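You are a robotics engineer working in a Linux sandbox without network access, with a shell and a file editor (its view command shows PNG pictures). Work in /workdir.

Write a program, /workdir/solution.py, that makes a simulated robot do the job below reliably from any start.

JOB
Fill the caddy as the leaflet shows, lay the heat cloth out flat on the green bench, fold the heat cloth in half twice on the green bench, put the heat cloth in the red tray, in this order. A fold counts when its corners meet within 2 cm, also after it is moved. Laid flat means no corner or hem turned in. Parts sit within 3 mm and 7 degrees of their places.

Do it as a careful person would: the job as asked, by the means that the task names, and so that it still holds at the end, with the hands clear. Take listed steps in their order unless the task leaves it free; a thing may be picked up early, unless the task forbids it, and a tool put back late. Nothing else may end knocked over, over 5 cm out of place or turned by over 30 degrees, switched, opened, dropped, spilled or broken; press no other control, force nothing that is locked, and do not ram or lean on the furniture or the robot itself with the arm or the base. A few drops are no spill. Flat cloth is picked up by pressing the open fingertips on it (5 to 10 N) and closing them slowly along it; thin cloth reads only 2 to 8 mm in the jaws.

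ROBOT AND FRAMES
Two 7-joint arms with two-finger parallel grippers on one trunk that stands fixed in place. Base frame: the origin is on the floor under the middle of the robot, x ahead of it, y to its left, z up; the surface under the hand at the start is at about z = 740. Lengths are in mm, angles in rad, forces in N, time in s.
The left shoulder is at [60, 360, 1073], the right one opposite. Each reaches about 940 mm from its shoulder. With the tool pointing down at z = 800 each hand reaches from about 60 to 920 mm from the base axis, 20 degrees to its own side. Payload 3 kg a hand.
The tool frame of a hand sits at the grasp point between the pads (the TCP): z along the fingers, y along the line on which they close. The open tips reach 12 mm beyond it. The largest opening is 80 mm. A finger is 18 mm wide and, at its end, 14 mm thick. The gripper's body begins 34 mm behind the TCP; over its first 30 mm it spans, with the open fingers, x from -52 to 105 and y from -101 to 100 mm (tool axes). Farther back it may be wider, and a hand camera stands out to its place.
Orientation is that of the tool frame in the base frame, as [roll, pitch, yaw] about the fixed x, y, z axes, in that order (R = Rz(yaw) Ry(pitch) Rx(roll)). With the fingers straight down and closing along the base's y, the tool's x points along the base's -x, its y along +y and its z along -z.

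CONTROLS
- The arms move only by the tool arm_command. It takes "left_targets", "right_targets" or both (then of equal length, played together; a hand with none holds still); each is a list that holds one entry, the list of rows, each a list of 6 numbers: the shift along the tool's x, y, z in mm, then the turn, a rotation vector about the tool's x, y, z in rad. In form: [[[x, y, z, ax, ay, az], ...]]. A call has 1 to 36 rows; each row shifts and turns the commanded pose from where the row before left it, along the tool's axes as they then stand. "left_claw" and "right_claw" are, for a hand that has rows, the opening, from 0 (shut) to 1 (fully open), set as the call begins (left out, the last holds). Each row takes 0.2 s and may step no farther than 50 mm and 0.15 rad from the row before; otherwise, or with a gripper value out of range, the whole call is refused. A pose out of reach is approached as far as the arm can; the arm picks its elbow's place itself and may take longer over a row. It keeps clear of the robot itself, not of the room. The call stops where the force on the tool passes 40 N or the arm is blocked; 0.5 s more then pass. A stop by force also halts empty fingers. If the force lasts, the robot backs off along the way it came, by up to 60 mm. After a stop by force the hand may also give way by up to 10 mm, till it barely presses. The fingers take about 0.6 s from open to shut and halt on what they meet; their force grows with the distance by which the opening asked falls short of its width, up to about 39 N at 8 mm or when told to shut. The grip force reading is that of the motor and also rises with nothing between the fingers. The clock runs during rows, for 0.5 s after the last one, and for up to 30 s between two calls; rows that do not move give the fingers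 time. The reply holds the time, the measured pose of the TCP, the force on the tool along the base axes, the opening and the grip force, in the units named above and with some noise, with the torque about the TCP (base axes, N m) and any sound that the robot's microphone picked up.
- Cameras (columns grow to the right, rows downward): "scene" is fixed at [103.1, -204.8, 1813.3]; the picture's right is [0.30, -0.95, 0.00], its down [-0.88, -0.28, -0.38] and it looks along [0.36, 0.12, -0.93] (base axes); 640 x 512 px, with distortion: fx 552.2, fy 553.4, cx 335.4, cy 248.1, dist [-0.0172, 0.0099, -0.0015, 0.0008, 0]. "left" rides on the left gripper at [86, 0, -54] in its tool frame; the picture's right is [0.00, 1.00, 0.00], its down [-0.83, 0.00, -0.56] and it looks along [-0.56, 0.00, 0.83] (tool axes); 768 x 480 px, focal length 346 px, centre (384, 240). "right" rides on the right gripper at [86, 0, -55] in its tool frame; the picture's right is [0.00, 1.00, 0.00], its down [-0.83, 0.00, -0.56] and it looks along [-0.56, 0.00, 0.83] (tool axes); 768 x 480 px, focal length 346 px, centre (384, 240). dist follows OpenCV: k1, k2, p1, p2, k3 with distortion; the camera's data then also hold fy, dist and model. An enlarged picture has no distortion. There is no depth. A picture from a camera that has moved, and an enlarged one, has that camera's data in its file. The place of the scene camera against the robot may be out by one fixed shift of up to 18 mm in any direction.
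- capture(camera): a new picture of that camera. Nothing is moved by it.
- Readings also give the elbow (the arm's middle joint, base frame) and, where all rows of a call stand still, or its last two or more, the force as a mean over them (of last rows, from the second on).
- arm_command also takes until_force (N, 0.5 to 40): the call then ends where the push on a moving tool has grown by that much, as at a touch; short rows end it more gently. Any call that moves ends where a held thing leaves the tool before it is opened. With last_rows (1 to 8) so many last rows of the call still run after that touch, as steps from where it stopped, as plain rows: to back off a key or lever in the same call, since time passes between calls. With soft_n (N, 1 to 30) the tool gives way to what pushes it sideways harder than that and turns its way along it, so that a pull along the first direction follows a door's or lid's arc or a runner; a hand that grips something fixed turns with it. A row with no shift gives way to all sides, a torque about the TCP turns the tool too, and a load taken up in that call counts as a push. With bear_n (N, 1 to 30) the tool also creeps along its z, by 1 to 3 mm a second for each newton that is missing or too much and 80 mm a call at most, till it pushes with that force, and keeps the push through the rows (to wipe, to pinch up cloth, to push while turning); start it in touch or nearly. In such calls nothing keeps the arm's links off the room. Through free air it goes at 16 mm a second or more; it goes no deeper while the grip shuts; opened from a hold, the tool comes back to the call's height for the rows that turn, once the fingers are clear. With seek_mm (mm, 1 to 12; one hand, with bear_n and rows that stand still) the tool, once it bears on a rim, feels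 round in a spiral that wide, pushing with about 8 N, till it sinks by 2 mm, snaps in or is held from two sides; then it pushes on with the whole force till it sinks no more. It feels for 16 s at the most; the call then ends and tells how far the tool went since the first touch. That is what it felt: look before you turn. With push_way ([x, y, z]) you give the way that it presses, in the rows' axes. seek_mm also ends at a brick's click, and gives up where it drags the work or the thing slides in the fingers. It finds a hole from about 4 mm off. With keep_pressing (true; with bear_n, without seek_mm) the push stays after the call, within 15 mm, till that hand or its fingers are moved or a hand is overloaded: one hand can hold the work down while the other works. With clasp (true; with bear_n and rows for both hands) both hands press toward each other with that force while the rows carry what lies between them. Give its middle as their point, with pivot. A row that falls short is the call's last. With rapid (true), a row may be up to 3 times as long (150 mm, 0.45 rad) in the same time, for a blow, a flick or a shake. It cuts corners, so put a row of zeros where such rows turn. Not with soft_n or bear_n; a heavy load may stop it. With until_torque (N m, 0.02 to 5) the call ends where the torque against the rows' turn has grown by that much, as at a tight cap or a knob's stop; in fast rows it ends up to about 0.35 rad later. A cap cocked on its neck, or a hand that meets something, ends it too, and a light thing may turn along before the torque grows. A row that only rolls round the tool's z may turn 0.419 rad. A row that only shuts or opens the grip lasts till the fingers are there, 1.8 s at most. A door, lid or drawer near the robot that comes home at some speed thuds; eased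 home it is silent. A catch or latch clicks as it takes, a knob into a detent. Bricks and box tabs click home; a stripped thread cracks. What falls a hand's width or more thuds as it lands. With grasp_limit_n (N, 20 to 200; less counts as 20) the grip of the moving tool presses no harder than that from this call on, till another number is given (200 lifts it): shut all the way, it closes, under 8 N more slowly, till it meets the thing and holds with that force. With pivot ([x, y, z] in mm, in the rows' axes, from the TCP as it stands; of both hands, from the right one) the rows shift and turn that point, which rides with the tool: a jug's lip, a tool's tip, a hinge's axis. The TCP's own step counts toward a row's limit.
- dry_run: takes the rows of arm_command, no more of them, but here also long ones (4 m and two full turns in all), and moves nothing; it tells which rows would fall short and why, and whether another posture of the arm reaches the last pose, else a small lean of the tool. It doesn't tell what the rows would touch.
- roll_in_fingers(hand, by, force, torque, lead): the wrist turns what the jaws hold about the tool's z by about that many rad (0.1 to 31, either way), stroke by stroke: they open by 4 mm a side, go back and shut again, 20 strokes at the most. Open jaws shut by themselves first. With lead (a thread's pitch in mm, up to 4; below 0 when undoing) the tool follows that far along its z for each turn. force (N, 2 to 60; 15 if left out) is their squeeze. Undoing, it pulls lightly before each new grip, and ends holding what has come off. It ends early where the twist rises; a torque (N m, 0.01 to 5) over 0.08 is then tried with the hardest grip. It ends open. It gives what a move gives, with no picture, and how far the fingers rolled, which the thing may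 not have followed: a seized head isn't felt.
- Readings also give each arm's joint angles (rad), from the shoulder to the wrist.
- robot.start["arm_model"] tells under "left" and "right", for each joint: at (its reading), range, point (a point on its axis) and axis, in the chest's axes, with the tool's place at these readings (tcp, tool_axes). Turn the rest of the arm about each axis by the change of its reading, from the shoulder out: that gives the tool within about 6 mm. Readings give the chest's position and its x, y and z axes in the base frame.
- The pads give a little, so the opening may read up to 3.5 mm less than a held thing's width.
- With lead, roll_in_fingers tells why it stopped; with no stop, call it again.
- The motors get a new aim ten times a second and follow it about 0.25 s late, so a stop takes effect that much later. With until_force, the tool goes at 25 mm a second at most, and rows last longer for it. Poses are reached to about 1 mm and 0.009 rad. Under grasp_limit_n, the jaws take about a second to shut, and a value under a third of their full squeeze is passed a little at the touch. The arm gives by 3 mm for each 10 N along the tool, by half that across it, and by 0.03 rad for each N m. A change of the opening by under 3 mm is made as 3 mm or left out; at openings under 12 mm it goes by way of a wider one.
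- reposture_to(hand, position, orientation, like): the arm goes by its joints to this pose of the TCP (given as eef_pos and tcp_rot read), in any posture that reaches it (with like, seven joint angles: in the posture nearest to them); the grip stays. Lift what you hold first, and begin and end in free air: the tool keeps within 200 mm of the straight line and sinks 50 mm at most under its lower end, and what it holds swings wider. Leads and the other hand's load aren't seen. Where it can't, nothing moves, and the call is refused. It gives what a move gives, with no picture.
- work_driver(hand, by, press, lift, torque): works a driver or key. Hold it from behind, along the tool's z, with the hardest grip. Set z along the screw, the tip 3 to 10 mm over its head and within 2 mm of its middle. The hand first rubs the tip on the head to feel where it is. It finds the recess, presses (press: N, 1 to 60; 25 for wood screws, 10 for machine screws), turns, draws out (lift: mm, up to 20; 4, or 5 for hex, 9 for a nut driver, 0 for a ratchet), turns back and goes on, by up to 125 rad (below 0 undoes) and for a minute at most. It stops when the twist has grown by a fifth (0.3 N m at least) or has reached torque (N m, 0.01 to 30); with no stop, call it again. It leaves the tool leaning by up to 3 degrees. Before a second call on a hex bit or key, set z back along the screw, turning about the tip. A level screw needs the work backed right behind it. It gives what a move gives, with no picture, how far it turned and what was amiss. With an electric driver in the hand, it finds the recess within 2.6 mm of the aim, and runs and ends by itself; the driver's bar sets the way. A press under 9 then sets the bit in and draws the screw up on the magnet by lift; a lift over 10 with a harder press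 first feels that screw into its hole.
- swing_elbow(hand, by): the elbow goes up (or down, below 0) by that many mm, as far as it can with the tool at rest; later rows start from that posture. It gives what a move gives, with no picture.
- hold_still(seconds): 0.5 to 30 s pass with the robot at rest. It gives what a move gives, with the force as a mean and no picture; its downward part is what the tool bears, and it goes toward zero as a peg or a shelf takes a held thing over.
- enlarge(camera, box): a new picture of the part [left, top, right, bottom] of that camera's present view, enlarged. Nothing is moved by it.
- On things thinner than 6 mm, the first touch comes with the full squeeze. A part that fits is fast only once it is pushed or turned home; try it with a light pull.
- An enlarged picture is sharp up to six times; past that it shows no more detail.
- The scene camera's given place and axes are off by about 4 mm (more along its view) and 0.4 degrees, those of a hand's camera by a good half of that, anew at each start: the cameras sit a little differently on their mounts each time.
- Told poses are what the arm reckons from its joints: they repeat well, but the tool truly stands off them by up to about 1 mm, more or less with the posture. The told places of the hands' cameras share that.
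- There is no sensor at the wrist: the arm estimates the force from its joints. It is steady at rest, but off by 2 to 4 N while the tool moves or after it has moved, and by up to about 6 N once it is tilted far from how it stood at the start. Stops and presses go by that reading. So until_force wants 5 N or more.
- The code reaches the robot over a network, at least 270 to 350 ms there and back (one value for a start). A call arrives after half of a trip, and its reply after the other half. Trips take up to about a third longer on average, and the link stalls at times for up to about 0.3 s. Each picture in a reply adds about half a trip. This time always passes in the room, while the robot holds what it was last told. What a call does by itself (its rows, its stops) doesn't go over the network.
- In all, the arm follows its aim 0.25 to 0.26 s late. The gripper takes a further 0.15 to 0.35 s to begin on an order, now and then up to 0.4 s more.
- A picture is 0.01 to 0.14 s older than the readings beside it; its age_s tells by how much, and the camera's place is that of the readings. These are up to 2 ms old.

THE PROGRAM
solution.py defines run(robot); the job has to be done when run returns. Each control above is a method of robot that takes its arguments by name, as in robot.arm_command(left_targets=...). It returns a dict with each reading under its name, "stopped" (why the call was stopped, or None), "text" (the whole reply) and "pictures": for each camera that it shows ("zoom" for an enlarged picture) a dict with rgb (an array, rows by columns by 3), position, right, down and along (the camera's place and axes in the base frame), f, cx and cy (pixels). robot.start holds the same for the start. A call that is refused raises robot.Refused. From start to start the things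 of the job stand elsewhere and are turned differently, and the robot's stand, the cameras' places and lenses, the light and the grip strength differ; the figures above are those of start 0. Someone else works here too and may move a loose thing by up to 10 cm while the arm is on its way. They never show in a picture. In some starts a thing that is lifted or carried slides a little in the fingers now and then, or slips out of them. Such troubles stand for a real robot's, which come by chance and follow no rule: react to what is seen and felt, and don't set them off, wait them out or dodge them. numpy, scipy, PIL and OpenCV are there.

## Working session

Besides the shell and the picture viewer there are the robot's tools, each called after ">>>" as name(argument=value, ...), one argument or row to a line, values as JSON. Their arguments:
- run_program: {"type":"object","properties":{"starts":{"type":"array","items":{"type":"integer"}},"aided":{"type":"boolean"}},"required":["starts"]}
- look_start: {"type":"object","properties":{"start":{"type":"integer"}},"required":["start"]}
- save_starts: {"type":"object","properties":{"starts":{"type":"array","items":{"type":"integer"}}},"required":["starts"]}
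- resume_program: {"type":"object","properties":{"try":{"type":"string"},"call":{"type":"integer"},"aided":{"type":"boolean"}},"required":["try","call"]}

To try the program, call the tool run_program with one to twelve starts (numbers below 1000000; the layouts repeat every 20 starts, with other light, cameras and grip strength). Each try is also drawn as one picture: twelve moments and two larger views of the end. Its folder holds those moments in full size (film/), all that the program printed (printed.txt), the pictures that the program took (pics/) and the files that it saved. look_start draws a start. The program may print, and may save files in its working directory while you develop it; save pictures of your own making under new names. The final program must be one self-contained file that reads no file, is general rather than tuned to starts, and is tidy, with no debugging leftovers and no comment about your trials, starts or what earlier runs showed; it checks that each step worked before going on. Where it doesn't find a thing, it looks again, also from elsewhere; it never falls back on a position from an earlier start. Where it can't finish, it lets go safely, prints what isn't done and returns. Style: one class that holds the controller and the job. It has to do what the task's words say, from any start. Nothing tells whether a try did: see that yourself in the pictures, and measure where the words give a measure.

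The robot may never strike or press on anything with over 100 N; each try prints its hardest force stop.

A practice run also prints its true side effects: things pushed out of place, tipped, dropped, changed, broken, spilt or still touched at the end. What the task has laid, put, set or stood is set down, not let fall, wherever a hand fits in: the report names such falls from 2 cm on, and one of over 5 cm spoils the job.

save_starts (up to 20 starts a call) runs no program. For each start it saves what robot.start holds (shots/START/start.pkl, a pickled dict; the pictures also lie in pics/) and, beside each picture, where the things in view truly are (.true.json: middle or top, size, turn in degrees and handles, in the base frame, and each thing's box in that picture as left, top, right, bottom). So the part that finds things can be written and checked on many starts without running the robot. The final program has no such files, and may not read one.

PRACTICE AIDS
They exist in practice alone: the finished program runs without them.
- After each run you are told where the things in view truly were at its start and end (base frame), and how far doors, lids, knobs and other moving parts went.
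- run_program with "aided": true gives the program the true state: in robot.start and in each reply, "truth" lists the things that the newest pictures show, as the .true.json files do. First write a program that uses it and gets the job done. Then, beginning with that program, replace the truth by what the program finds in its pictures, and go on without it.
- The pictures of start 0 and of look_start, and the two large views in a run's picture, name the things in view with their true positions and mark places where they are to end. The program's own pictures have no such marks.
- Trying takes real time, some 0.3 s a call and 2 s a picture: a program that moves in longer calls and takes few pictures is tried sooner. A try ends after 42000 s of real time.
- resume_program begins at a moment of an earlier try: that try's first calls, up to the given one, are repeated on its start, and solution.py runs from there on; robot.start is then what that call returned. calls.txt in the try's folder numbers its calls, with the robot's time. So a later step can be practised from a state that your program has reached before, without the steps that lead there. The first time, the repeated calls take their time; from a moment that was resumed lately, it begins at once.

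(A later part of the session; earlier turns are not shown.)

```bash
cd /workdir && cat src/70_fold.py
```

```text
    # ------------------------------------------------------------ folding the cloth

    def halve(self, cloth):
        """Make the first fold: lift the cloth by its middle line and lay the hanging halves down together.

        Bent corners go on top, where they cannot be tucked in. The line is the one after which the second fold
        draws the lowest layer along the bias.
        Gives the pose at which it was laid, which points at the crease. None if it failed.
        """
        hands = list(SHOULDERS)
        bent = [(1, place) for place in self.released] + [(max(flaw.height - 9, 0) ** 2, flaw.place) for flaw in find_flaws(cloth)]
        upper = unit(sum((weight * (place - cloth.centre) for weight, place in bent), np.zeros(2)))
        lengthwise = self.square[2] + self.bias - drawing_twist(self.bench)
        plan = self.approach(halving_plans(find_middles(cloth)[0], upper, lengthwise, self.free_room, self.obstacles()))
        self.show(cloth, plan, 'HALVE')
        if plan is None:
            self.relay(cloth, hem_choices(cloth, find_holds(cloth)))
            return None
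        self.note('halve to', plan.place, self.mark('inner', plan.place[2] - plan.turn))
        if len(self.pinch(plan.poses, dict.fromkeys(hands, 4))) < 2:
            self.undo_pinch(plan.poses, 45)
            self.rise(hands)
            self.move(plan.back)
            return None
        if not self.lead_in_legs(plan.paths, ((1, 15, 0), (2, 25, 4), (2, 35, 0), (2, 18, 0))):
            self.put_cloth_down()
            return None
        self.grip(hands, 30, rows=2)
        self.move({hand: path[7] for hand, path in plan.paths.items()}, step=5)
        self.grip(hands, 0, rows=2)
        self.move({hand: path[8:] for hand, path in plan.paths.items()}, step=3)
        self.note('ironed', self.truth(), [self.width(h) for h in hands])
        self.release(hands, 14)
        return plan.place

    def loosen(self, hand):
        """Ease the grip on a ridge of cloth till it is light."""
        for _ in range(3):
            for opening in (12, 4.4):
                self.grip([hand], opening, rows=3)
                self.readings = self.robot.hold_still(seconds=1.5)
            self.note('soft', self.width(hand), self.readings[hand + '_finger_force'])
            if self.readings[hand + '_finger_force'] < 14:
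                break

    def quarter(self, cloth, crease):
        """Make the second fold, with one hand at the first crease, where a pinch takes both layers.

        The grip is light, so that the layers can settle on each other.
        It ends beside the tray's own place and points at it. Gives the plan, or None if it failed.
        """
        hands, (middle, inward) = ['right'], side_toward(cloth, crease)
        tracks = drawing_tracks(self.bench, self.tray_home, self.room_at)
        plan = self.approach(islice(quartering_plans(middle, inward, drawing_twist(self.bench), tracks, self.obstacles()), 60))
        self.show(cloth, plan, 'QUARTER')
        if plan is None:
            return None
        self.note('quarter to', plan.place, plan.poses['right'], plan.lay[0], self.mark('lower', plan.poses['right'][3] - plan.lay[-1][3] + plan.place[2], plan))
        for nearer, force in ((0, 7), (4, 9), (7, 7)):
            poses = {'right': plan.poses['right'] - np.r_[inward * nearer, 0, 0, 0, 0]}
            if self.pinch(poses, {'right': 10}, force) and 2.8 < self.width('right') < 6.5:
                break
            self.undo_pinch(poses, 42)
        else:
            self.rise(hands)
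            return None
        self.loosen('right')
        legs = (2, 16, 0), (1, 25, 6), (len(plan.lay) - 13, 12, 2), (12, 15, 0), (5, 4, 3)
        if not self.lead_in_legs(plan.paths, legs):
            self.put_cloth_down()
            return None
        self.stack(0)
        self.release(hands, 18)
        self.note('quartered', self.truth())
        return plan

    def in_tray(self, points):
        return np.abs(turned(points - self.tray[:2], -self.tray[2])).max() < 118

    def see_corner(self, corner, hand):
        """How ragged a loose corner of the folded cloth is, from straight above."""
        view = self.look_from(corner.place, 1230, 34, LOOKING[hand], at(corner.place, BENCH), 105, hand)
        for thing in self.things():
            hide(view, thing)
        self.note('ragged', self.nv, corner.place.round(), round(bearing(corner.way)), raggedness(view, corner, 4 * self.in_tray(corner.place)), corner.height)
        return raggedness(view, corner, 4 * self.in_tray(corner.place))

    def see_folded(self, place, layers, most, stroke=True):
        """The cloth that lies at a pose in so many layers, or None if a loose corner is more ragged than the most.

        Loose corners that stand up are first stroked down.
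        """
        cloth = self.see_cloth(place[:2])
        self.report(cloth, 2 * CLOTH / layers, place[2])
        if not is_oblong(cloth, 2 * CLOTH / layers):
            return None
        corners = loose_corners(cloth, place[2])
        curls = [corner for corner in corners if stroke and corner.height > 12]
        for curl in curls:
            flaw = Record(place=curl.place - curl.way * 8, way=curl.way, lack=12)
            self.rub(cloth, stroking(flaw) + (0, 0, layers - 1), curl.way)
        if curls:
            return self.see_folded(place, layers, most, False)
        return cloth if all(self.see_corner(corner, self.viewer(place[:2])) < most for corner in corners) else None

    def stow(self, cloth, angle, twist):
        """Take the folded cloth by the fin at its closed corner, and draw it over the rim into the tray.

        First the tray is brought back, as far as it leaves room for the fingers.
        Gives the pose at which the cloth should then lie, which points at the closed corner.
        """
        corners = fit_quadrangle(cloth.outline)
        corner, outward = corners[(corners @ heading(angle)).argmax()], -side_toward(cloth, angle + twist)[1]
        angle = bearing(outward) - twist
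        foot = corner - heading(angle - twist) * 19 - outward * 14
        self.note('fin', foot, 'corner', corner, 'angle', angle)
        self.slide_tray(np.clip(self.tray_home[1] + 136 - min(corner[1], foot[1] + 46 * outward[1]), 0, 52))
        plan = self.approach(stowing_plans(foot, outward, angle, self.tray))
        self.show(cloth, plan, 'STOW')
        if plan is None:
            return np.append(cloth.centre, angle)
        pose, path = plan.poses['right'], plan.paths['right']
        if self.move({'right': pose + (0, 0, 25, 0, 0, 0)}, step=20) and self.move({'right': pose}, step=5, rest=2):
            for opening, back in ((24, 5), (13, 10)):
                self.move({'right': pose - np.r_[outward * back, 0, 0, 0, 0]}, step=3, opening=opening, rest=1)
            self.move({'right': plan.grip}, step=3, rest=1)
            self.shut(['right'])
            self.note('fin held', self.width('right'), self.truth())
        if self.has_cloth('right') and self.width('right') > 2.8:
            if self.move({'right': path[:-1]}, step=16) and self.has_cloth('right'):
                self.move({'right': path[-1]}, step=6, rest=1)
        self.note('drawn', self.width('right'), self.truth(), path[-1])
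        end = self.pose('right')
        angle += end[3] - plan.grip[3]
        self.release(['right'], 18)
        return np.append(end[:2] - heading(angle) * 95, angle)

    def slide_tray(self, aside):
        """Push the tray with the open fingers, till it stands so far to the right of its own place.

        They push its left wall, or, for a short way back, its right one from outside, leaning away from the hand rail.
        """
        for _ in range(3):
            shift = turned(self.tray_home[:2] - (0, aside) - self.tray[:2], -self.tray[2])[1]
            if abs(shift) < 9:
                return
            way, wall = np.sign(shift), -113 if shift > 0 and self.tray[1] > self.tray_home[1] - 65 else 113
            start, end, clear = (tool_pose(placed((0, wall - 11 * way + y), self.tray), BENCH + 26, self.tray[2] + 90,
                                           18 * (wall < 0)) for y in (-14 * way, shift, shift - 8 * way))
            for hand in SHOULDERS:
                self.park(hand)
            self.reach('right', raised(start, 830), 930, 70)
            if self.move({'right': start}, step=5, until_force=10):
                self.move({'right': [end, clear]}, step=8)
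            self.rise(['right'])
            self.see_tray()
            self.note('tray', self.tray, self.tray_home, aside)

    def make_room(self):
        """Slide the tray aside for a while, and choose where to spread the cloth."""
        self.slide_tray(90)
        self.square = work_square(self.free_room, self.obstacles())
        self.note('square', self.square, self.tray)

    def fold_and_stow(self, cloth):
        """Fold the flat cloth twice and put it in the tray. False as soon as a step has gone wrong."""
        place = self.halve(cloth)
        if place is None:
            return False
        cloth = self.see_folded(place, 2, 26, stroke=False)
        plan = cloth and self.quarter(cloth, place[2])
        if plan:
            place = plan.place
            for moves in range(3):
                cloth = self.see_folded(place, 4, 20, stroke=not moves)
                if cloth is None:
                    break
                if self.in_tray(cloth.outline):
                    return True
                if moves < 2:
                    place = self.stow(cloth, place[2], plan.twist)
        self.unfold(place)
        return False

    def tidy_cloth(self):
        """Spread the cloth, fold it twice and put it in the tray. After a mishap, spread it anew."""
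        self.see_tray()
        for hand in SHOULDERS:
            self.align_camera(hand)
        self.see_tray()
        self.tray_home = self.tray
        self.make_room()
        for attempt in range(8):
            self.note('ATTEMPT', attempt)
            cloth = self.spread_cloth()
            save_state(self)
            if self.fold_and_stow(cloth):
                return
        raise Unfinished('the cloth is not folded and in the tray')

    def clear_hands(self):
        """Set down whatever is still held, bring the tray back to its place, and take the hands away."""
        if self.square is not None:
            self.put_cloth_down()
            self.slide_tray(0)
        elif self.held and self.holds(self.held):
            self.set_down(self.held, self.pose('left')[4])
        for hand in SHOULDERS:
            self.park(hand)
```

```bash
cd /workdir && cat src/35_cloth_plans.py
```

```text
# ---------------------------------------------------------------- planning for the cloth
# A pinch has a place, an opening, and the direction along which it raises a ridge of cloth.

FINGERTIP = np.array([0.0, 0.0, 12.0])
HANG = 1120.0   # height from which the cloth hangs free
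STAND = 160.0   # x of the front of the robot's own stand


def hem_pinch(cloth, hold, side):
    """The pinch that takes a hold by its hem ahead (side 1) or back (-1). It is worth more on flat cloth.

    One fingertip stands on the bench, and the other draws the hem up against it.
    """
    hem = hold.hems[int(side < 0)]
    inward = across(hem) * side
    place = hold.place + hem * (hold.angle < 125) * (INSET + max(90 - hold.angle, 0) / 3)
    edge = (cloth.outline - place) @ np.transpose([hem, inward])
    place = place + inward * (15 + 18 * hold.deep + edge[(np.abs(edge) < (11, 6)).all(1), 1].min(initial=0))
    under = place + grid((-7, -7), (8, 30), 7).reshape(-1, 2) @ [hem, inward]
    heights = np.where(value_at(cloth, cloth.mask, under) > 0.5, value_at(cloth, cloth.heights, under), 25)
    return Record(place=place, along=bearing(hem), opening=39 + 3 * hold.deep, roll=0.0 if hold.deep else 2.0 * side, kind='corner' if hold.angle < 125 else 'hem',
                  worth=hold.worth * np.interp(np.percentile(heights, 70), (5, 12, 25), (1, 0.7, 0.3)))


def hand_points(pose):
    """Points on the bulky parts of a hand."""
    body = [(x, y, -z) for x in (-27, 27) for y in range(-100, 101, 25) for z in (35, 100)]
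    rest = [(x, 0, -z) for x in (-52, 106) for z in (48, 100)] + [(*point, -180) for point in ring(58, 12)[0]]
    return pose[:3] + orientation(pose).apply(body + rest)


def hands_apart(rows):
    """Whether the hands keep clear of each other in each row of their poses."""
    return all(clearance(one, 80, hand_points(other))[0] > 18 for row in rows for one, other in combinations(row, 2))


def bench_poses(hand, place, yaw, roll, opening, points, liked=0.0):
    """The poses with the fingertips on the bench that are in reach and clear, with their costs.

    The best, with room and near the pitch that is liked, come first.
    """
    poses = np.array([
        pose_with(FINGERTIP, at(place, BENCH + np.abs(np.sin(np.radians([pitch, roll]))) @ (9, opening / 2 + 12)),
                  tool_pose(place, 0, yaw, pitch, roll)) for pitch in (0, -8, 8, -16, 16, -24, 24, 32)])
    poses = poses[np.maximum(strain(hand, poses), strain(hand, raised(poses, 900))) < 0]
    rooms = clearance(poses, opening, points[norm(points[:, :2] - place) < 300], closing=True) if len(poses) else []
    return sorted(((pose, 0.25 * abs(pose[4] - liked) + 0.7 * max(15 - room, 0))
                   for pose, room in zip(poses, rooms) if room > 5), key=lambda each: each[1])


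def bench_pose(*arguments):
    """The best of these poses, or None, with its cost."""
    return next(iter(bench_poses(*arguments)), (None, np.inf))


def air_pose(hand, place, height, yaw, wish=(0, 0)):
    """A pose in the air, with its pitch and roll as near to a wish as the arm's reach allows."""
    leans = sorted(product(range(-40, 41, 10), repeat=2), key=lambda lean: np.hypot(*lean))
    poses = np.array([tool_pose(place, height, yaw, *np.add(wish, lean)) for lean in leans])
    return poses[np.maximum(strain(hand, poses), 0).argmin()]


def room_along(path, opening, points):
    """How near the hand comes to any of the points on its way through the poses."""
    return clearance(np.linspace(path[:-1], path[1:], 8).reshape(-1, 6), opening, points).min()


def laying_path(hand, place, yaw, back, height, points, pitch=0.0):
    """The slanting way on which a hand lays hanging cloth down at a place, or None if it has no room.

    It is shallow at first, so that the lower hem trails and is not rolled under.
    """
    for end, _ in bench_poses(hand, place, yaw, 0, 54, points, pitch):
        path = np.array([air_pose(hand, place + back * share, 765 + (height - 765) * rise, yaw, end[4:])
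                         for share, rise in ((1, 1), (0.92, 0.96), (0.66, 0.85), (0.45, 0.55), (0.22, 0.26))]
                        + [end + np.r_[10 * unit(back), 13, 0, 0, 0], end + (0, 0, 5, 0, 0, 0)])
        if room_along(np.vstack([path, raised(end, 900)]), 36, points) > 10:
            return path
    return None


def facing(station):
    """The poses of hands that face each other at a station: (x, y, height, direction, distance).

    When they are close together, their wrists lean apart.
    """
    x, y, height, angle, span = station
    lean = (np.interp(span, (170, 260), (-12, 0)), 0)
    return {hand: air_pose(hand, (x, y) - heading(angle + yaw) * span / 2, height, angle + yaw, lean)
            for hand, yaw in OUTWARD.items()}


def station_of(poses):
    left, right = poses['left'], poses['right']
    return np.r_[(left + right)[:3] / 2, wrap(bearing(left - right) - 90), norm((left - right)[:2])]


def swinging_paths(poses, stations):
    """The ways of both hands from their poses through stations. They come to face each other by the first."""
    stations = np.vstack([station_of(poses), stations])
    paths = {hand: [pose] for hand, pose in poses.items()}
    for index, (start, end) in enumerate(zip(stations, stations[1:])):
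        count = int(max(norm(end[:3] - start[:3]) / 90, abs(end[3] - start[3]) / 15)) + 1
        for share in np.arange(1, count + 1) / count:
            for hand, pose in facing(start + (end - start) * share).items():
                if index == 0:
                    pose[3:] += (1 - share) * (poses[hand] - facing(start)[hand])[3:]
                paths[hand].append(pose)
    return {hand: np.array(path) for hand, path in paths.items()}


def lifting_paths(poses, square):
    """The ways on which one or both hands lift the cloth from their pinches, till it hangs over the work square."""
    poses = {hand: raised(pose, max(pose[2], 860)) for hand, pose in poses.items()}
    if len(poses) == 1:
        return {hand: np.array([pose, air_pose(hand, (pose[:2] + square[:2]) / 2, 1100, pose[3]),
                                air_pose(hand, square[:2], 1200, square[2])]) for hand, pose in poses.items()}
    *middle, _, angle, span = station_of(poses)
    span = min(span, max(span - 20, 150))
    return swinging_paths(poses, [(*(middle + square[:2]) / 2, 1050, angle, span), (*square[:2], HANG, square[2], span)])


def pinch_plans(pinches, points):
    """Ways to make one or two pinches, best first: the pose of each hand, its pinch, and a cost."""
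    plans = []
    for hands in (['left', 'right'], ['right', 'left']):
        held = dict(zip(hands, pinches))
        if len(held) == 2 and unit(held['left'].place - held['right'].place)[1] < -0.1:
            continue
        options = []
        for hand, pinch in held.items():
            other = held.get(OTHER[hand])
            line = bearing(other.place - pinch.place) if other else pinch.along
            natural = OUTWARD[hand] + wrap(line - OUTWARD[hand]) + wrap(pinch.along - line)
            options.append([
                [(pose, cost + 0.08 * abs(turn) * bool(other) + 4 * (wrap(line - OUTWARD[hand] + 20) / 90) ** 2)
                 for pose, cost in bench_poses(hand, pinch.place, natural + turn, pinch.roll * (-1 if turn else 1),
                                               pinch.opening, points)] for turn in (0, -180, 180)])
        for leans in product(*options):
            for choice in sorted(product(*leans), key=lambda choice: sum(cost for _, cost in choice)):
                poses, costs = zip(*choice)
                if len(poses) == 1 or clearance(poses[0], 80, hand_points(poses[1]))[0] > 20:
                    plans.append(Record(poses=dict(zip(hands, poses)), pinches=held, cost=sum(costs)))
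                    break
    return sorted(plans, key=lambda plan: plan.cost)


def hem_choices(cloth, holds):
    """Pinches at two holds that seem to be on one hem, or else at one hold, with their worth."""
    firsts, seconds = ([(hold, hem_pinch(cloth, hold, side)) for hold in holds] for side in (1, -1))
    choices = [(pinch.worth - 1, [pinch]) for _, pinch in firsts + seconds]
    for (first, one), (second, other) in product(firsts, seconds):
        hem, span = (second.along - first.along) % (2.0 * len(cloth.outline)), norm(second.place - first.place)
        if hem < CLOTH + 50 and norm(other.place - one.place) > 135:
            choices.append((one.worth + other.worth + np.interp(hem / span, (1.3, 1.8), (0.8, 0)) - (first.vain and second.vain)
                            + np.interp(span, (150, 230, 305, 318, 342, 360), (0, 0.2, 0.25, 0.45, 0.45, -0.4)), [one, other]))
    return choices


def bundle_choices(cloth, holds, released):
    """Pinches that open a bundle which was let go at one or two places, with their worth.

    What trailed farthest is a true corner. The bundle is stretched between that and the end by which it was held.
    """
    pinches = [(norm(np.subtract(released, hold.place)).min(), hem_pinch(cloth, hold, side)) for hold in holds for side in (1, -1)]
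    length = max(reach for reach, _ in pinches)
    tips = [(pinch.worth / 2 + (reach - length) / 100, pinch) for reach, pinch in pinches]
    return [(worth - 1, [tip]) for worth, tip in tips] + [
        (worth + end.worth / 2 - reach / 200, [end, tip])
        for (worth, tip), (reach, end) in product(tips, pinches) if norm(tip.place - end.place) > 150]


def spreading_plans(choices, square, points):
    """Ways to make the pinches of one of the choices and lift the cloth, best first."""
    choices = sorted(choices, key=lambda choice: -choice[0])
    for first in range(0, len(choices), 8):
        plans = [(plan.cost - 70 * worth, plan) for worth, pinches in choices[first:first + 8]
                 for plan in pinch_plans(pinches, points)[:3]]
        for _, plan in sorted(plans, key=lambda each: each[0])[:6]:
            plan.paths = lifting_paths(plan.poses, square)
            if hands_apart(zip(*plan.paths.values())):
                yield plan


def pat(ahead, rise):
    """Stations (ahead, rise) at which shut fingertips come down gently to a rise and stay there a while."""
    return [(ahead, rise + more) for more in (2, 1.1, 0.4, 0, 0, 0)]


def track(place, way, stations):
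    """The points, with their heights over the bench, of stations (ahead, rise) from a place on."""
    return np.array([np.r_[place + way * ahead, rise] for ahead, rise in stations])


def smoothing_path(pose, way):
    """The way of shut fingertips that presses a hem flat which was let go at a pose, and draws the cloth taut."""
    stations = [(-10, 22), (-12, 12), (-17, 6)] + pat(-20, 0.7) + [(12, 0.9), (12, 0.9)]
    return pose + np.pad(track(0, way, stations), ((0, 0), (0, 3)))


def stroking(flaw):
    """The track of shut fingertips that opens what is turned in on top: a light stroke that lingers on its crease."""
    creases = [spot for spot in (-24, -15, -6, 3, 12) if min(flaw.lack, 20) - 30 < spot < flaw.lack - 3]
    pats = [station for spot in creases for station in pat(spot, 1.4) + [(spot, 3.4)]]
    return track(flaw.place, flaw.way, [(-flaw.lack - 30, 3.4)] + pats + [(flaw.lack + 14, 3.4)])


def pressing(flaw):
    """The track of shut fingertips that draws out a tent or a pleat, which would roll under if stroked.

    The ridge of a tent is pressed inward and down, first beside the flaw, where it is more open.
    """
    if flaw.lack >= 20:
        return track(flaw.place, flaw.way, [(-20, 12)] + pat(-20, 0.5) + [(min(flaw.lack, 40) - 18, 0.5)])
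    ridge, height = min(1.2 * flaw.lack - 18, 0), max(flaw.height, 8)
    press = [(ridge, height + 6), (ridge - 1, height), (0.3 * ridge - 12, 0.55 * height)] + pat(-17, 0.7)
    pull = [(flaw.lack * share - 17, 0.9) for share in (0.25, 0.5, 0.75, 1, 1, 1)]
    return np.vstack([track(flaw.place + flaw.hem * 24, flaw.way, press + [(-17, height + 6)]),
                      track(flaw.place, flaw.way, press + pull)])


def rubbing_plans(cloth, spots, way, points):
    """Ways to lead shut fingertips along a track, best first. Where it can, the other hand pins an open cloth."""
    inside = cloth.cells[grown(cloth.mask, -20)]
    pins = [(inside[norm(inside - spots[0, :2] + turned(way, turn) * distance).argmin()], abs(turn) / 5)
            for turn, distance in product((0, -35, 35), (170, 230)) if cloth.share > 0.7]
    plans = []
    for pin, cost in pins + [(None, 100)]:
        tips = [Record(place=spot, along=bearing(way * side), opening=0, roll=0.0, kind='rub')
                for spot, side in ((spots[-1, :2], -1), (pin, 1)) if spot is not None]
        for plan in pinch_plans(tips, points)[:3]:
            plan.hand, *others = plan.poses
            plan.track = plan.poses[plan.hand] + np.pad(spots - at(spots[-1], 0), ((0, 0), (0, 3)))
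            start = plan.poses[plan.hand] = plan.track[0] + (0, 0, 1.2, 0, 0, 0)
            plan.cost += cost
            if clearance(start, 0, points)[0] > 5 and all(
                    clearance(start, 0, hand_points(plan.poses[other]))[0] > 20 for other in others):
                plans.append(plan)
    return sorted(plans, key=lambda plan: plan.cost)


def halving_paths(poses, place):
    """Each hand's way to lift the cloth, lay it at a pose, and press the new crease forward and flat.

    The way down is shallow at first, so that the hems trail, and then drags the layers no more.
    """
    stations = [(-240, 196), (-240, 171), (-82, 110), (-38, 60), (-7, 20), (0, 7),
                (2, 26), (4, 18), (11, 13), (16, 8), (19, 2), (19, 2), (19, 2), (19, 9)]
    left, right = poses['left'], poses['right']
    middle, turn = (left + right)[:2] / 2, wrap(place[2] + 90 - bearing(left - right), 180)
    return {hand: np.array([pose + (0, 0, 196, 0, 0, 0)] + [
        np.r_[placed((65 + ahead, 0), place) + turned(pose[:2] - middle, turn), pose[2:] + (rise, turn, 0, 0)]
        for ahead, rise in stations]) for hand, pose in poses.items()}


def ridge_pinch(middle, inward):
    """The pinch that raises a ridge square to a hem."""
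    return Record(place=middle + inward * 15, along=bearing(inward), kind='fold', opening=45, roll=0.0)


def halving_plans(middles, upper, lengthwise, room_at, points):
    """Ways to pinch both ends of a middle line of the flat cloth and lay it folded at a place, best first.

    That line best has the direction lengthwise, and the half toward the way upper is best on top.
    The crease ends up facing a way from which the right hand can take it.
    """
    def line(plan):
        return bearing(plan.poses['left'] - plan.poses['right'])

    area = np.vstack([ring(1.0, 40, square=True)[0], (0, 0)]) * (CLOTH / 4 + 45, CLOTH / 2) - (45, 0)
    plans = [plan for ends in (middles[::2], middles[1::2])
             for plan in pinch_plans([ridge_pinch(end, unit(other - end)) for end, other in (ends, ends[::-1])], points)[:3]]
    for plan in sorted(plans, key=lambda plan: (abs(wrap(line(plan) - lengthwise, 180)) > 45, plan.cost)):
        facing_angle = line(plan) - 90
        for side in (0, 180) if heading(facing_angle) @ upper < 0.3 else (180, 0):
            angles = facing_angle + side + np.array([0, -20, 20, -45, 45, -70, 70, -89, 89])
            ways = ((place, halving_paths(plan.poses, place))
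                    for place in resting_places(room_at, area, angles[np.abs(wrap(angles - 85)) < 125], (500, -70)))
            free = ((place, paths) for place, paths in ways if all(
                strain(hand, path).max() < 0 and room_along(path[2:7], 40, points) > 10 for hand, path in paths.items()))
            for place, paths in islice(free, 3):
                yield Record(**vars(plan), place=place, paths=paths, turn=wrap(place[2] - facing_angle, 180))


def drawing_twist(bench):
    """How far to the left of its way the second crease faces while the cloth is drawn. The way bends to that side."""
    return -45 if bench[:, 0].min() - STAND > 100 else 45


def drawing_track(edge, descent, run, turn):
    """Stations (x, y, rise, direction, tilt) that draw a hanging cloth up over the bench's edge at a pose.

    After a descent (ahead, rise, tilt) they run across the bench and turn, with the cloth trailing like a cart.
    """
    skew, turns = 55 * np.sign(turn), np.linspace(0, turn, 8)
    arc = (run, 0) - 183 * np.sign(turn) * across(heading(skew + turns) - heading(skew))
    stations = np.array([(ahead, 0, rise, 0, tilt) for ahead, rise, tilt in descent + [(140, 16, 0)]]
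                        + [(*place, 28, angle, 0) for place, angle in zip(arc, turns)]
                        + [(*arc[-1] + heading(turn) * 6, 27, turn, 0)])
    return np.column_stack([placed(stations[:, :2], edge), stations[:, 2:] + (0, edge[2], 0)])


def drawing_tracks(bench, tray, room_at):
    """Tracks over an edge of the bench that end with the cloth pointing at the tray, with their costs.

    Where the robot's stand leaves no room at the front edge, they go over the right one.
    There the hand tilts, so as to reach out under the hand rail.
    """
    front, right = bench.min(0)
    if drawing_twist(bench) < 0:
        out = -min(60, (front - STAND) / 2)
        descent = [(out, 265, 0), (out, 130, 0), (out, 31, 0), (out + 15, 16, 0), (20, 16, 0)]
        lanes = (480, 70), (440, 70), (400, 70), (370, 70), (345, 65), (330, 60), (315, 55), (300, 50)
        tracks = [(abs(beside - 400) / 20 - 0.5 * turn - 0.3 * run, drawing_track((front, tray[1] + beside, 0), descent, run, -turn))
                  for beside, turn in lanes for run in (325, 295, 265)]
    else:
        descent = [(130, 265, 0), (50, 255, 80), (-58, 240, 80), (-58, 178, 80), (-100, 140, 60), (-80, 80, 38),
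                   (-45, 35, 24), (-10, 22, 18), (50, 16, 0)]
        tracks = [(-0.1 * (behind + run) - 0.5 * turn, drawing_track((tray[0] + behind, right, 90), descent, run, turn))
                  for behind in (320, 290, 260) for run, turn in ((505, 110), (470, 110), (450, 100), (420, 90))]
    diamond = turned(ring(CLOTH / 4, 16, square=True)[0], 45) - (100, 0)
    return [(cost + max(10 - min(room_at(placed(diamond, pose)).min() for pose in track[-10:, [0, 1, 3]]), 0), track)
            for cost, track in tracks]


def drawing(track, twist, lean):
    """The poses of a hand along a track, and those that then bend the held corner up into a fin.

    The new crease faces a twist to the left of the way, and for the fin the hand turns to that.
    """
    end, angle = track[-1, :2], track[-1, 3]
    leans = Rotation.from_euler('YZY', [(tilt, -2 * twist, lean - 45) for tilt in track[:, 4]], degrees=True)
    lay = np.array([pose_with(FINGERTIP, at(place, BENCH + rise), tool_pose(place, 0, *angles + (direction, 0, 0)))
                    for (*place, rise, direction, _), angles in zip(track, leans.as_euler('ZYX', degrees=True))])
    bend = np.array([pose_with(FINGERTIP, at(end + heading(angle + twist) * ahead, BENCH + rise),
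                               lay[-1] + np.r_[0, 0, 0, twist, 45, 0] * share)
                     for ahead, rise, share in ((4, 17, 0.25), (8, 10.4, 0.5), (8, 9.4, 0.75), (8, 8.4, 1), (5, 7.4, 1))])
    return Record(lay=lay, bend=bend, twist=twist, place=np.r_[end - heading(angle) * 88, angle])


def quartering_plans(middle, inward, twist, tracks, points):
    """Ways for the right hand to take a halved cloth by the middle of its crease and lead it along a track, best first.

    The hand begins with a lean away from the cloth, and turns by 45 degrees as it rises. So the cloth hangs flat,
    folded again, with all its corners lowest. Drawn over an edge, its layers stay taut and do not shift on each other.
    """
    spot, plans = middle + inward * 17, []
    for lean, turns in product((22, 11, 33, 0), (0, 360)):
        pinch = pose_with(FINGERTIP, at(spot, BENCH + 3.4), tool_pose(spot, 0, bearing(-inward) + turns, lean))
        lift = pinch + [np.r_[inward * 30, 120, 0, -10, 0], np.r_[inward * 140, 265, 0, -45, 0]]
        if strain('right', np.vstack([pinch, raised(pinch, 900), lift])).max() > 0 or clearance(pinch, 42, points)[0] < 8:
            continue
        for cost, track in tracks:
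            way = drawing(track, twist, lean)
            path = np.vstack([lift, way.lay, way.bend])
            slack = -strain('right', np.vstack([pinch, path])).max()
            if slack > 0:
                plans.append(Record(**vars(way), poses={'right': pinch}, paths={'right': path},
                                    pinches={'right': Record(place=spot, along=bearing(inward), opening=42)},
                                    cost=cost + 2 * abs(lean - 22) - min(slack, 40) / 2))
    return (plan for plan in sorted(plans, key=lambda plan: plan.cost)
            if room_along(np.vstack([plan.lay[-12:], plan.bend[1::3]]), 30, points) > 10)


def stowing_path(grip, angle, tray):
    """The way on which a hand draws the folded cloth, whose diagonal has an angle, square into the tray.

    The cloth trails like a cart, and the hand turns with it. It never hangs, so its layers stay together.
    """
    knots = np.repeat(grip[:2] + grid((-240, -240), (241, 241), 20).reshape(-1, 2), 4, 0)
    corners = tray[2] + np.resize([-135, -45, 45, 135], len(knots))
    shares = np.linspace(0, 1, 21)[:, None, None]
    points = (1 - shares) ** 2 * grip[:2] + 2 * shares * (1 - shares) * knots + shares ** 2 * (tray[:2] + heading(corners) * 80)
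    steps, turns, skews = np.diff(points, axis=0), [0 * corners], []
    for step in steps:
        skews.append(wrap(bearing(step.T) - angle - turns[-1]))
        turns.append(turns[-1] + np.degrees(np.sin(np.radians(skews[-1])) * norm(step) / 150))
    rises = np.minimum(3 + norm(points - grip[:2]), 60)
    paths = grip + np.dstack([points - grip[:2], rises, turns, 0 * points])
    costs = (np.abs(wrap(angle + turns[-1] - corners)) + 0.15 * np.abs(skews).max(0) + 0.02 * norm(steps).sum(0)
             + np.maximum(strain('right', paths.reshape(-1, 6)), 0).reshape(rises.shape).max(0))
    path = paths[1:, costs.argmin()]
    return np.vstack([path, path[-1] + np.r_[heading(corners[costs.argmin()]) * 22, -54, 0, 0, 0]])


def stowing_plans(foot, outward, angle, tray):
    """Ways for the right hand to take the folded cloth by a fin, and to draw it into the tray, best first."""
    plans = []
    for turn in range(-450, 451, 180):
        grip = tool_pose(foot, BENCH + 17.5, bearing(outward) + turn)
        start, path = grip + np.r_[outward * 12, -1.5, 0, 0, 0], stowing_path(grip, angle, tray)
        if clearance(start, 36, tray_points(tray))[0] > 2:
            plans.append(Record(poses={'right': start}, paths={'right': path}, grip=grip,
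                                pinches={'right': Record(place=foot, along=bearing(outward) + 90, opening=36)},
                                cost=strain('right', path).max() + 0.3 * np.abs(path[:, 3] - 45).max()))
    return sorted(plans, key=lambda plan: plan.cost)[:2]


def resting_places(room_at, area, angles, wish):
    """Poses near a wish at which the points of an area have room, best first; early angles are liked better."""
    centres = grid((310, -330), (800, 200), 20).reshape(-1, 2)
    found = []
    for rank, angle in enumerate(angles):
        room = room_at(centres[:, None] + turned(area, angle)).min(1)
        costs = 0.1 * norm(centres - wish) + 2 * rank + np.interp(room, (-200, 15, 35, 70), (700, 40, 8, 0))
        found += [(cost, np.append(centre, angle)) for cost, centre in zip(costs, centres)]
    return [pose for _, pose in sorted(found, key=lambda each: each[0])[:250]]


def work_square(room_at, points):
    """The pose at which the spread cloth has most room while both hands reach its corners."""
    centres = grid((330, -330), (800, 200), 10).reshape(-1, 2)
    area = np.vstack([ring(1.0, 56, square=True)[0], grid((-1, -1), (1.1, 1.1), 0.4).reshape(-1, 2)]) * CLOTH / 2
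    spots = {hand: np.array([(-1, y), (1, y)]) * (CLOTH / 2 - INSET) for hand, y in (('left', 1), ('right', -1))}
    found = []
    for angle in range(-30, 31, 5):
        room = room_at(centres[:, None] + turned(area, angle)).min(1)
        cost = 0.2 * abs(angle) + np.interp(room, (-200, 15, 35, 70), (700, 25, 5, 0))
        for hand, corners in spots.items():
            level = norm(centres[:, None] + turned(corners, angle) - SHOULDERS[hand][:2])
            cost += 0.15 * np.maximum(level.max(1) - 680, 0) + 0.15 * np.maximum(350 - level.min(1), 0)
        found += [(cost[index], np.append(centres[index], angle)) for index in np.argsort(cost)[:40]]

    def full_cost(candidate):
        cost, pose = candidate
        return cost + sum(min(bench_pose(hand, place, OUTWARD[hand] + pose[2], 0, 40, points)[1], 40)
                          for hand, corners in spots.items() for place in placed(corners, pose))

    return min(sorted(found, key=lambda candidate: candidate[0])[:200], key=full_cost)[1]
```

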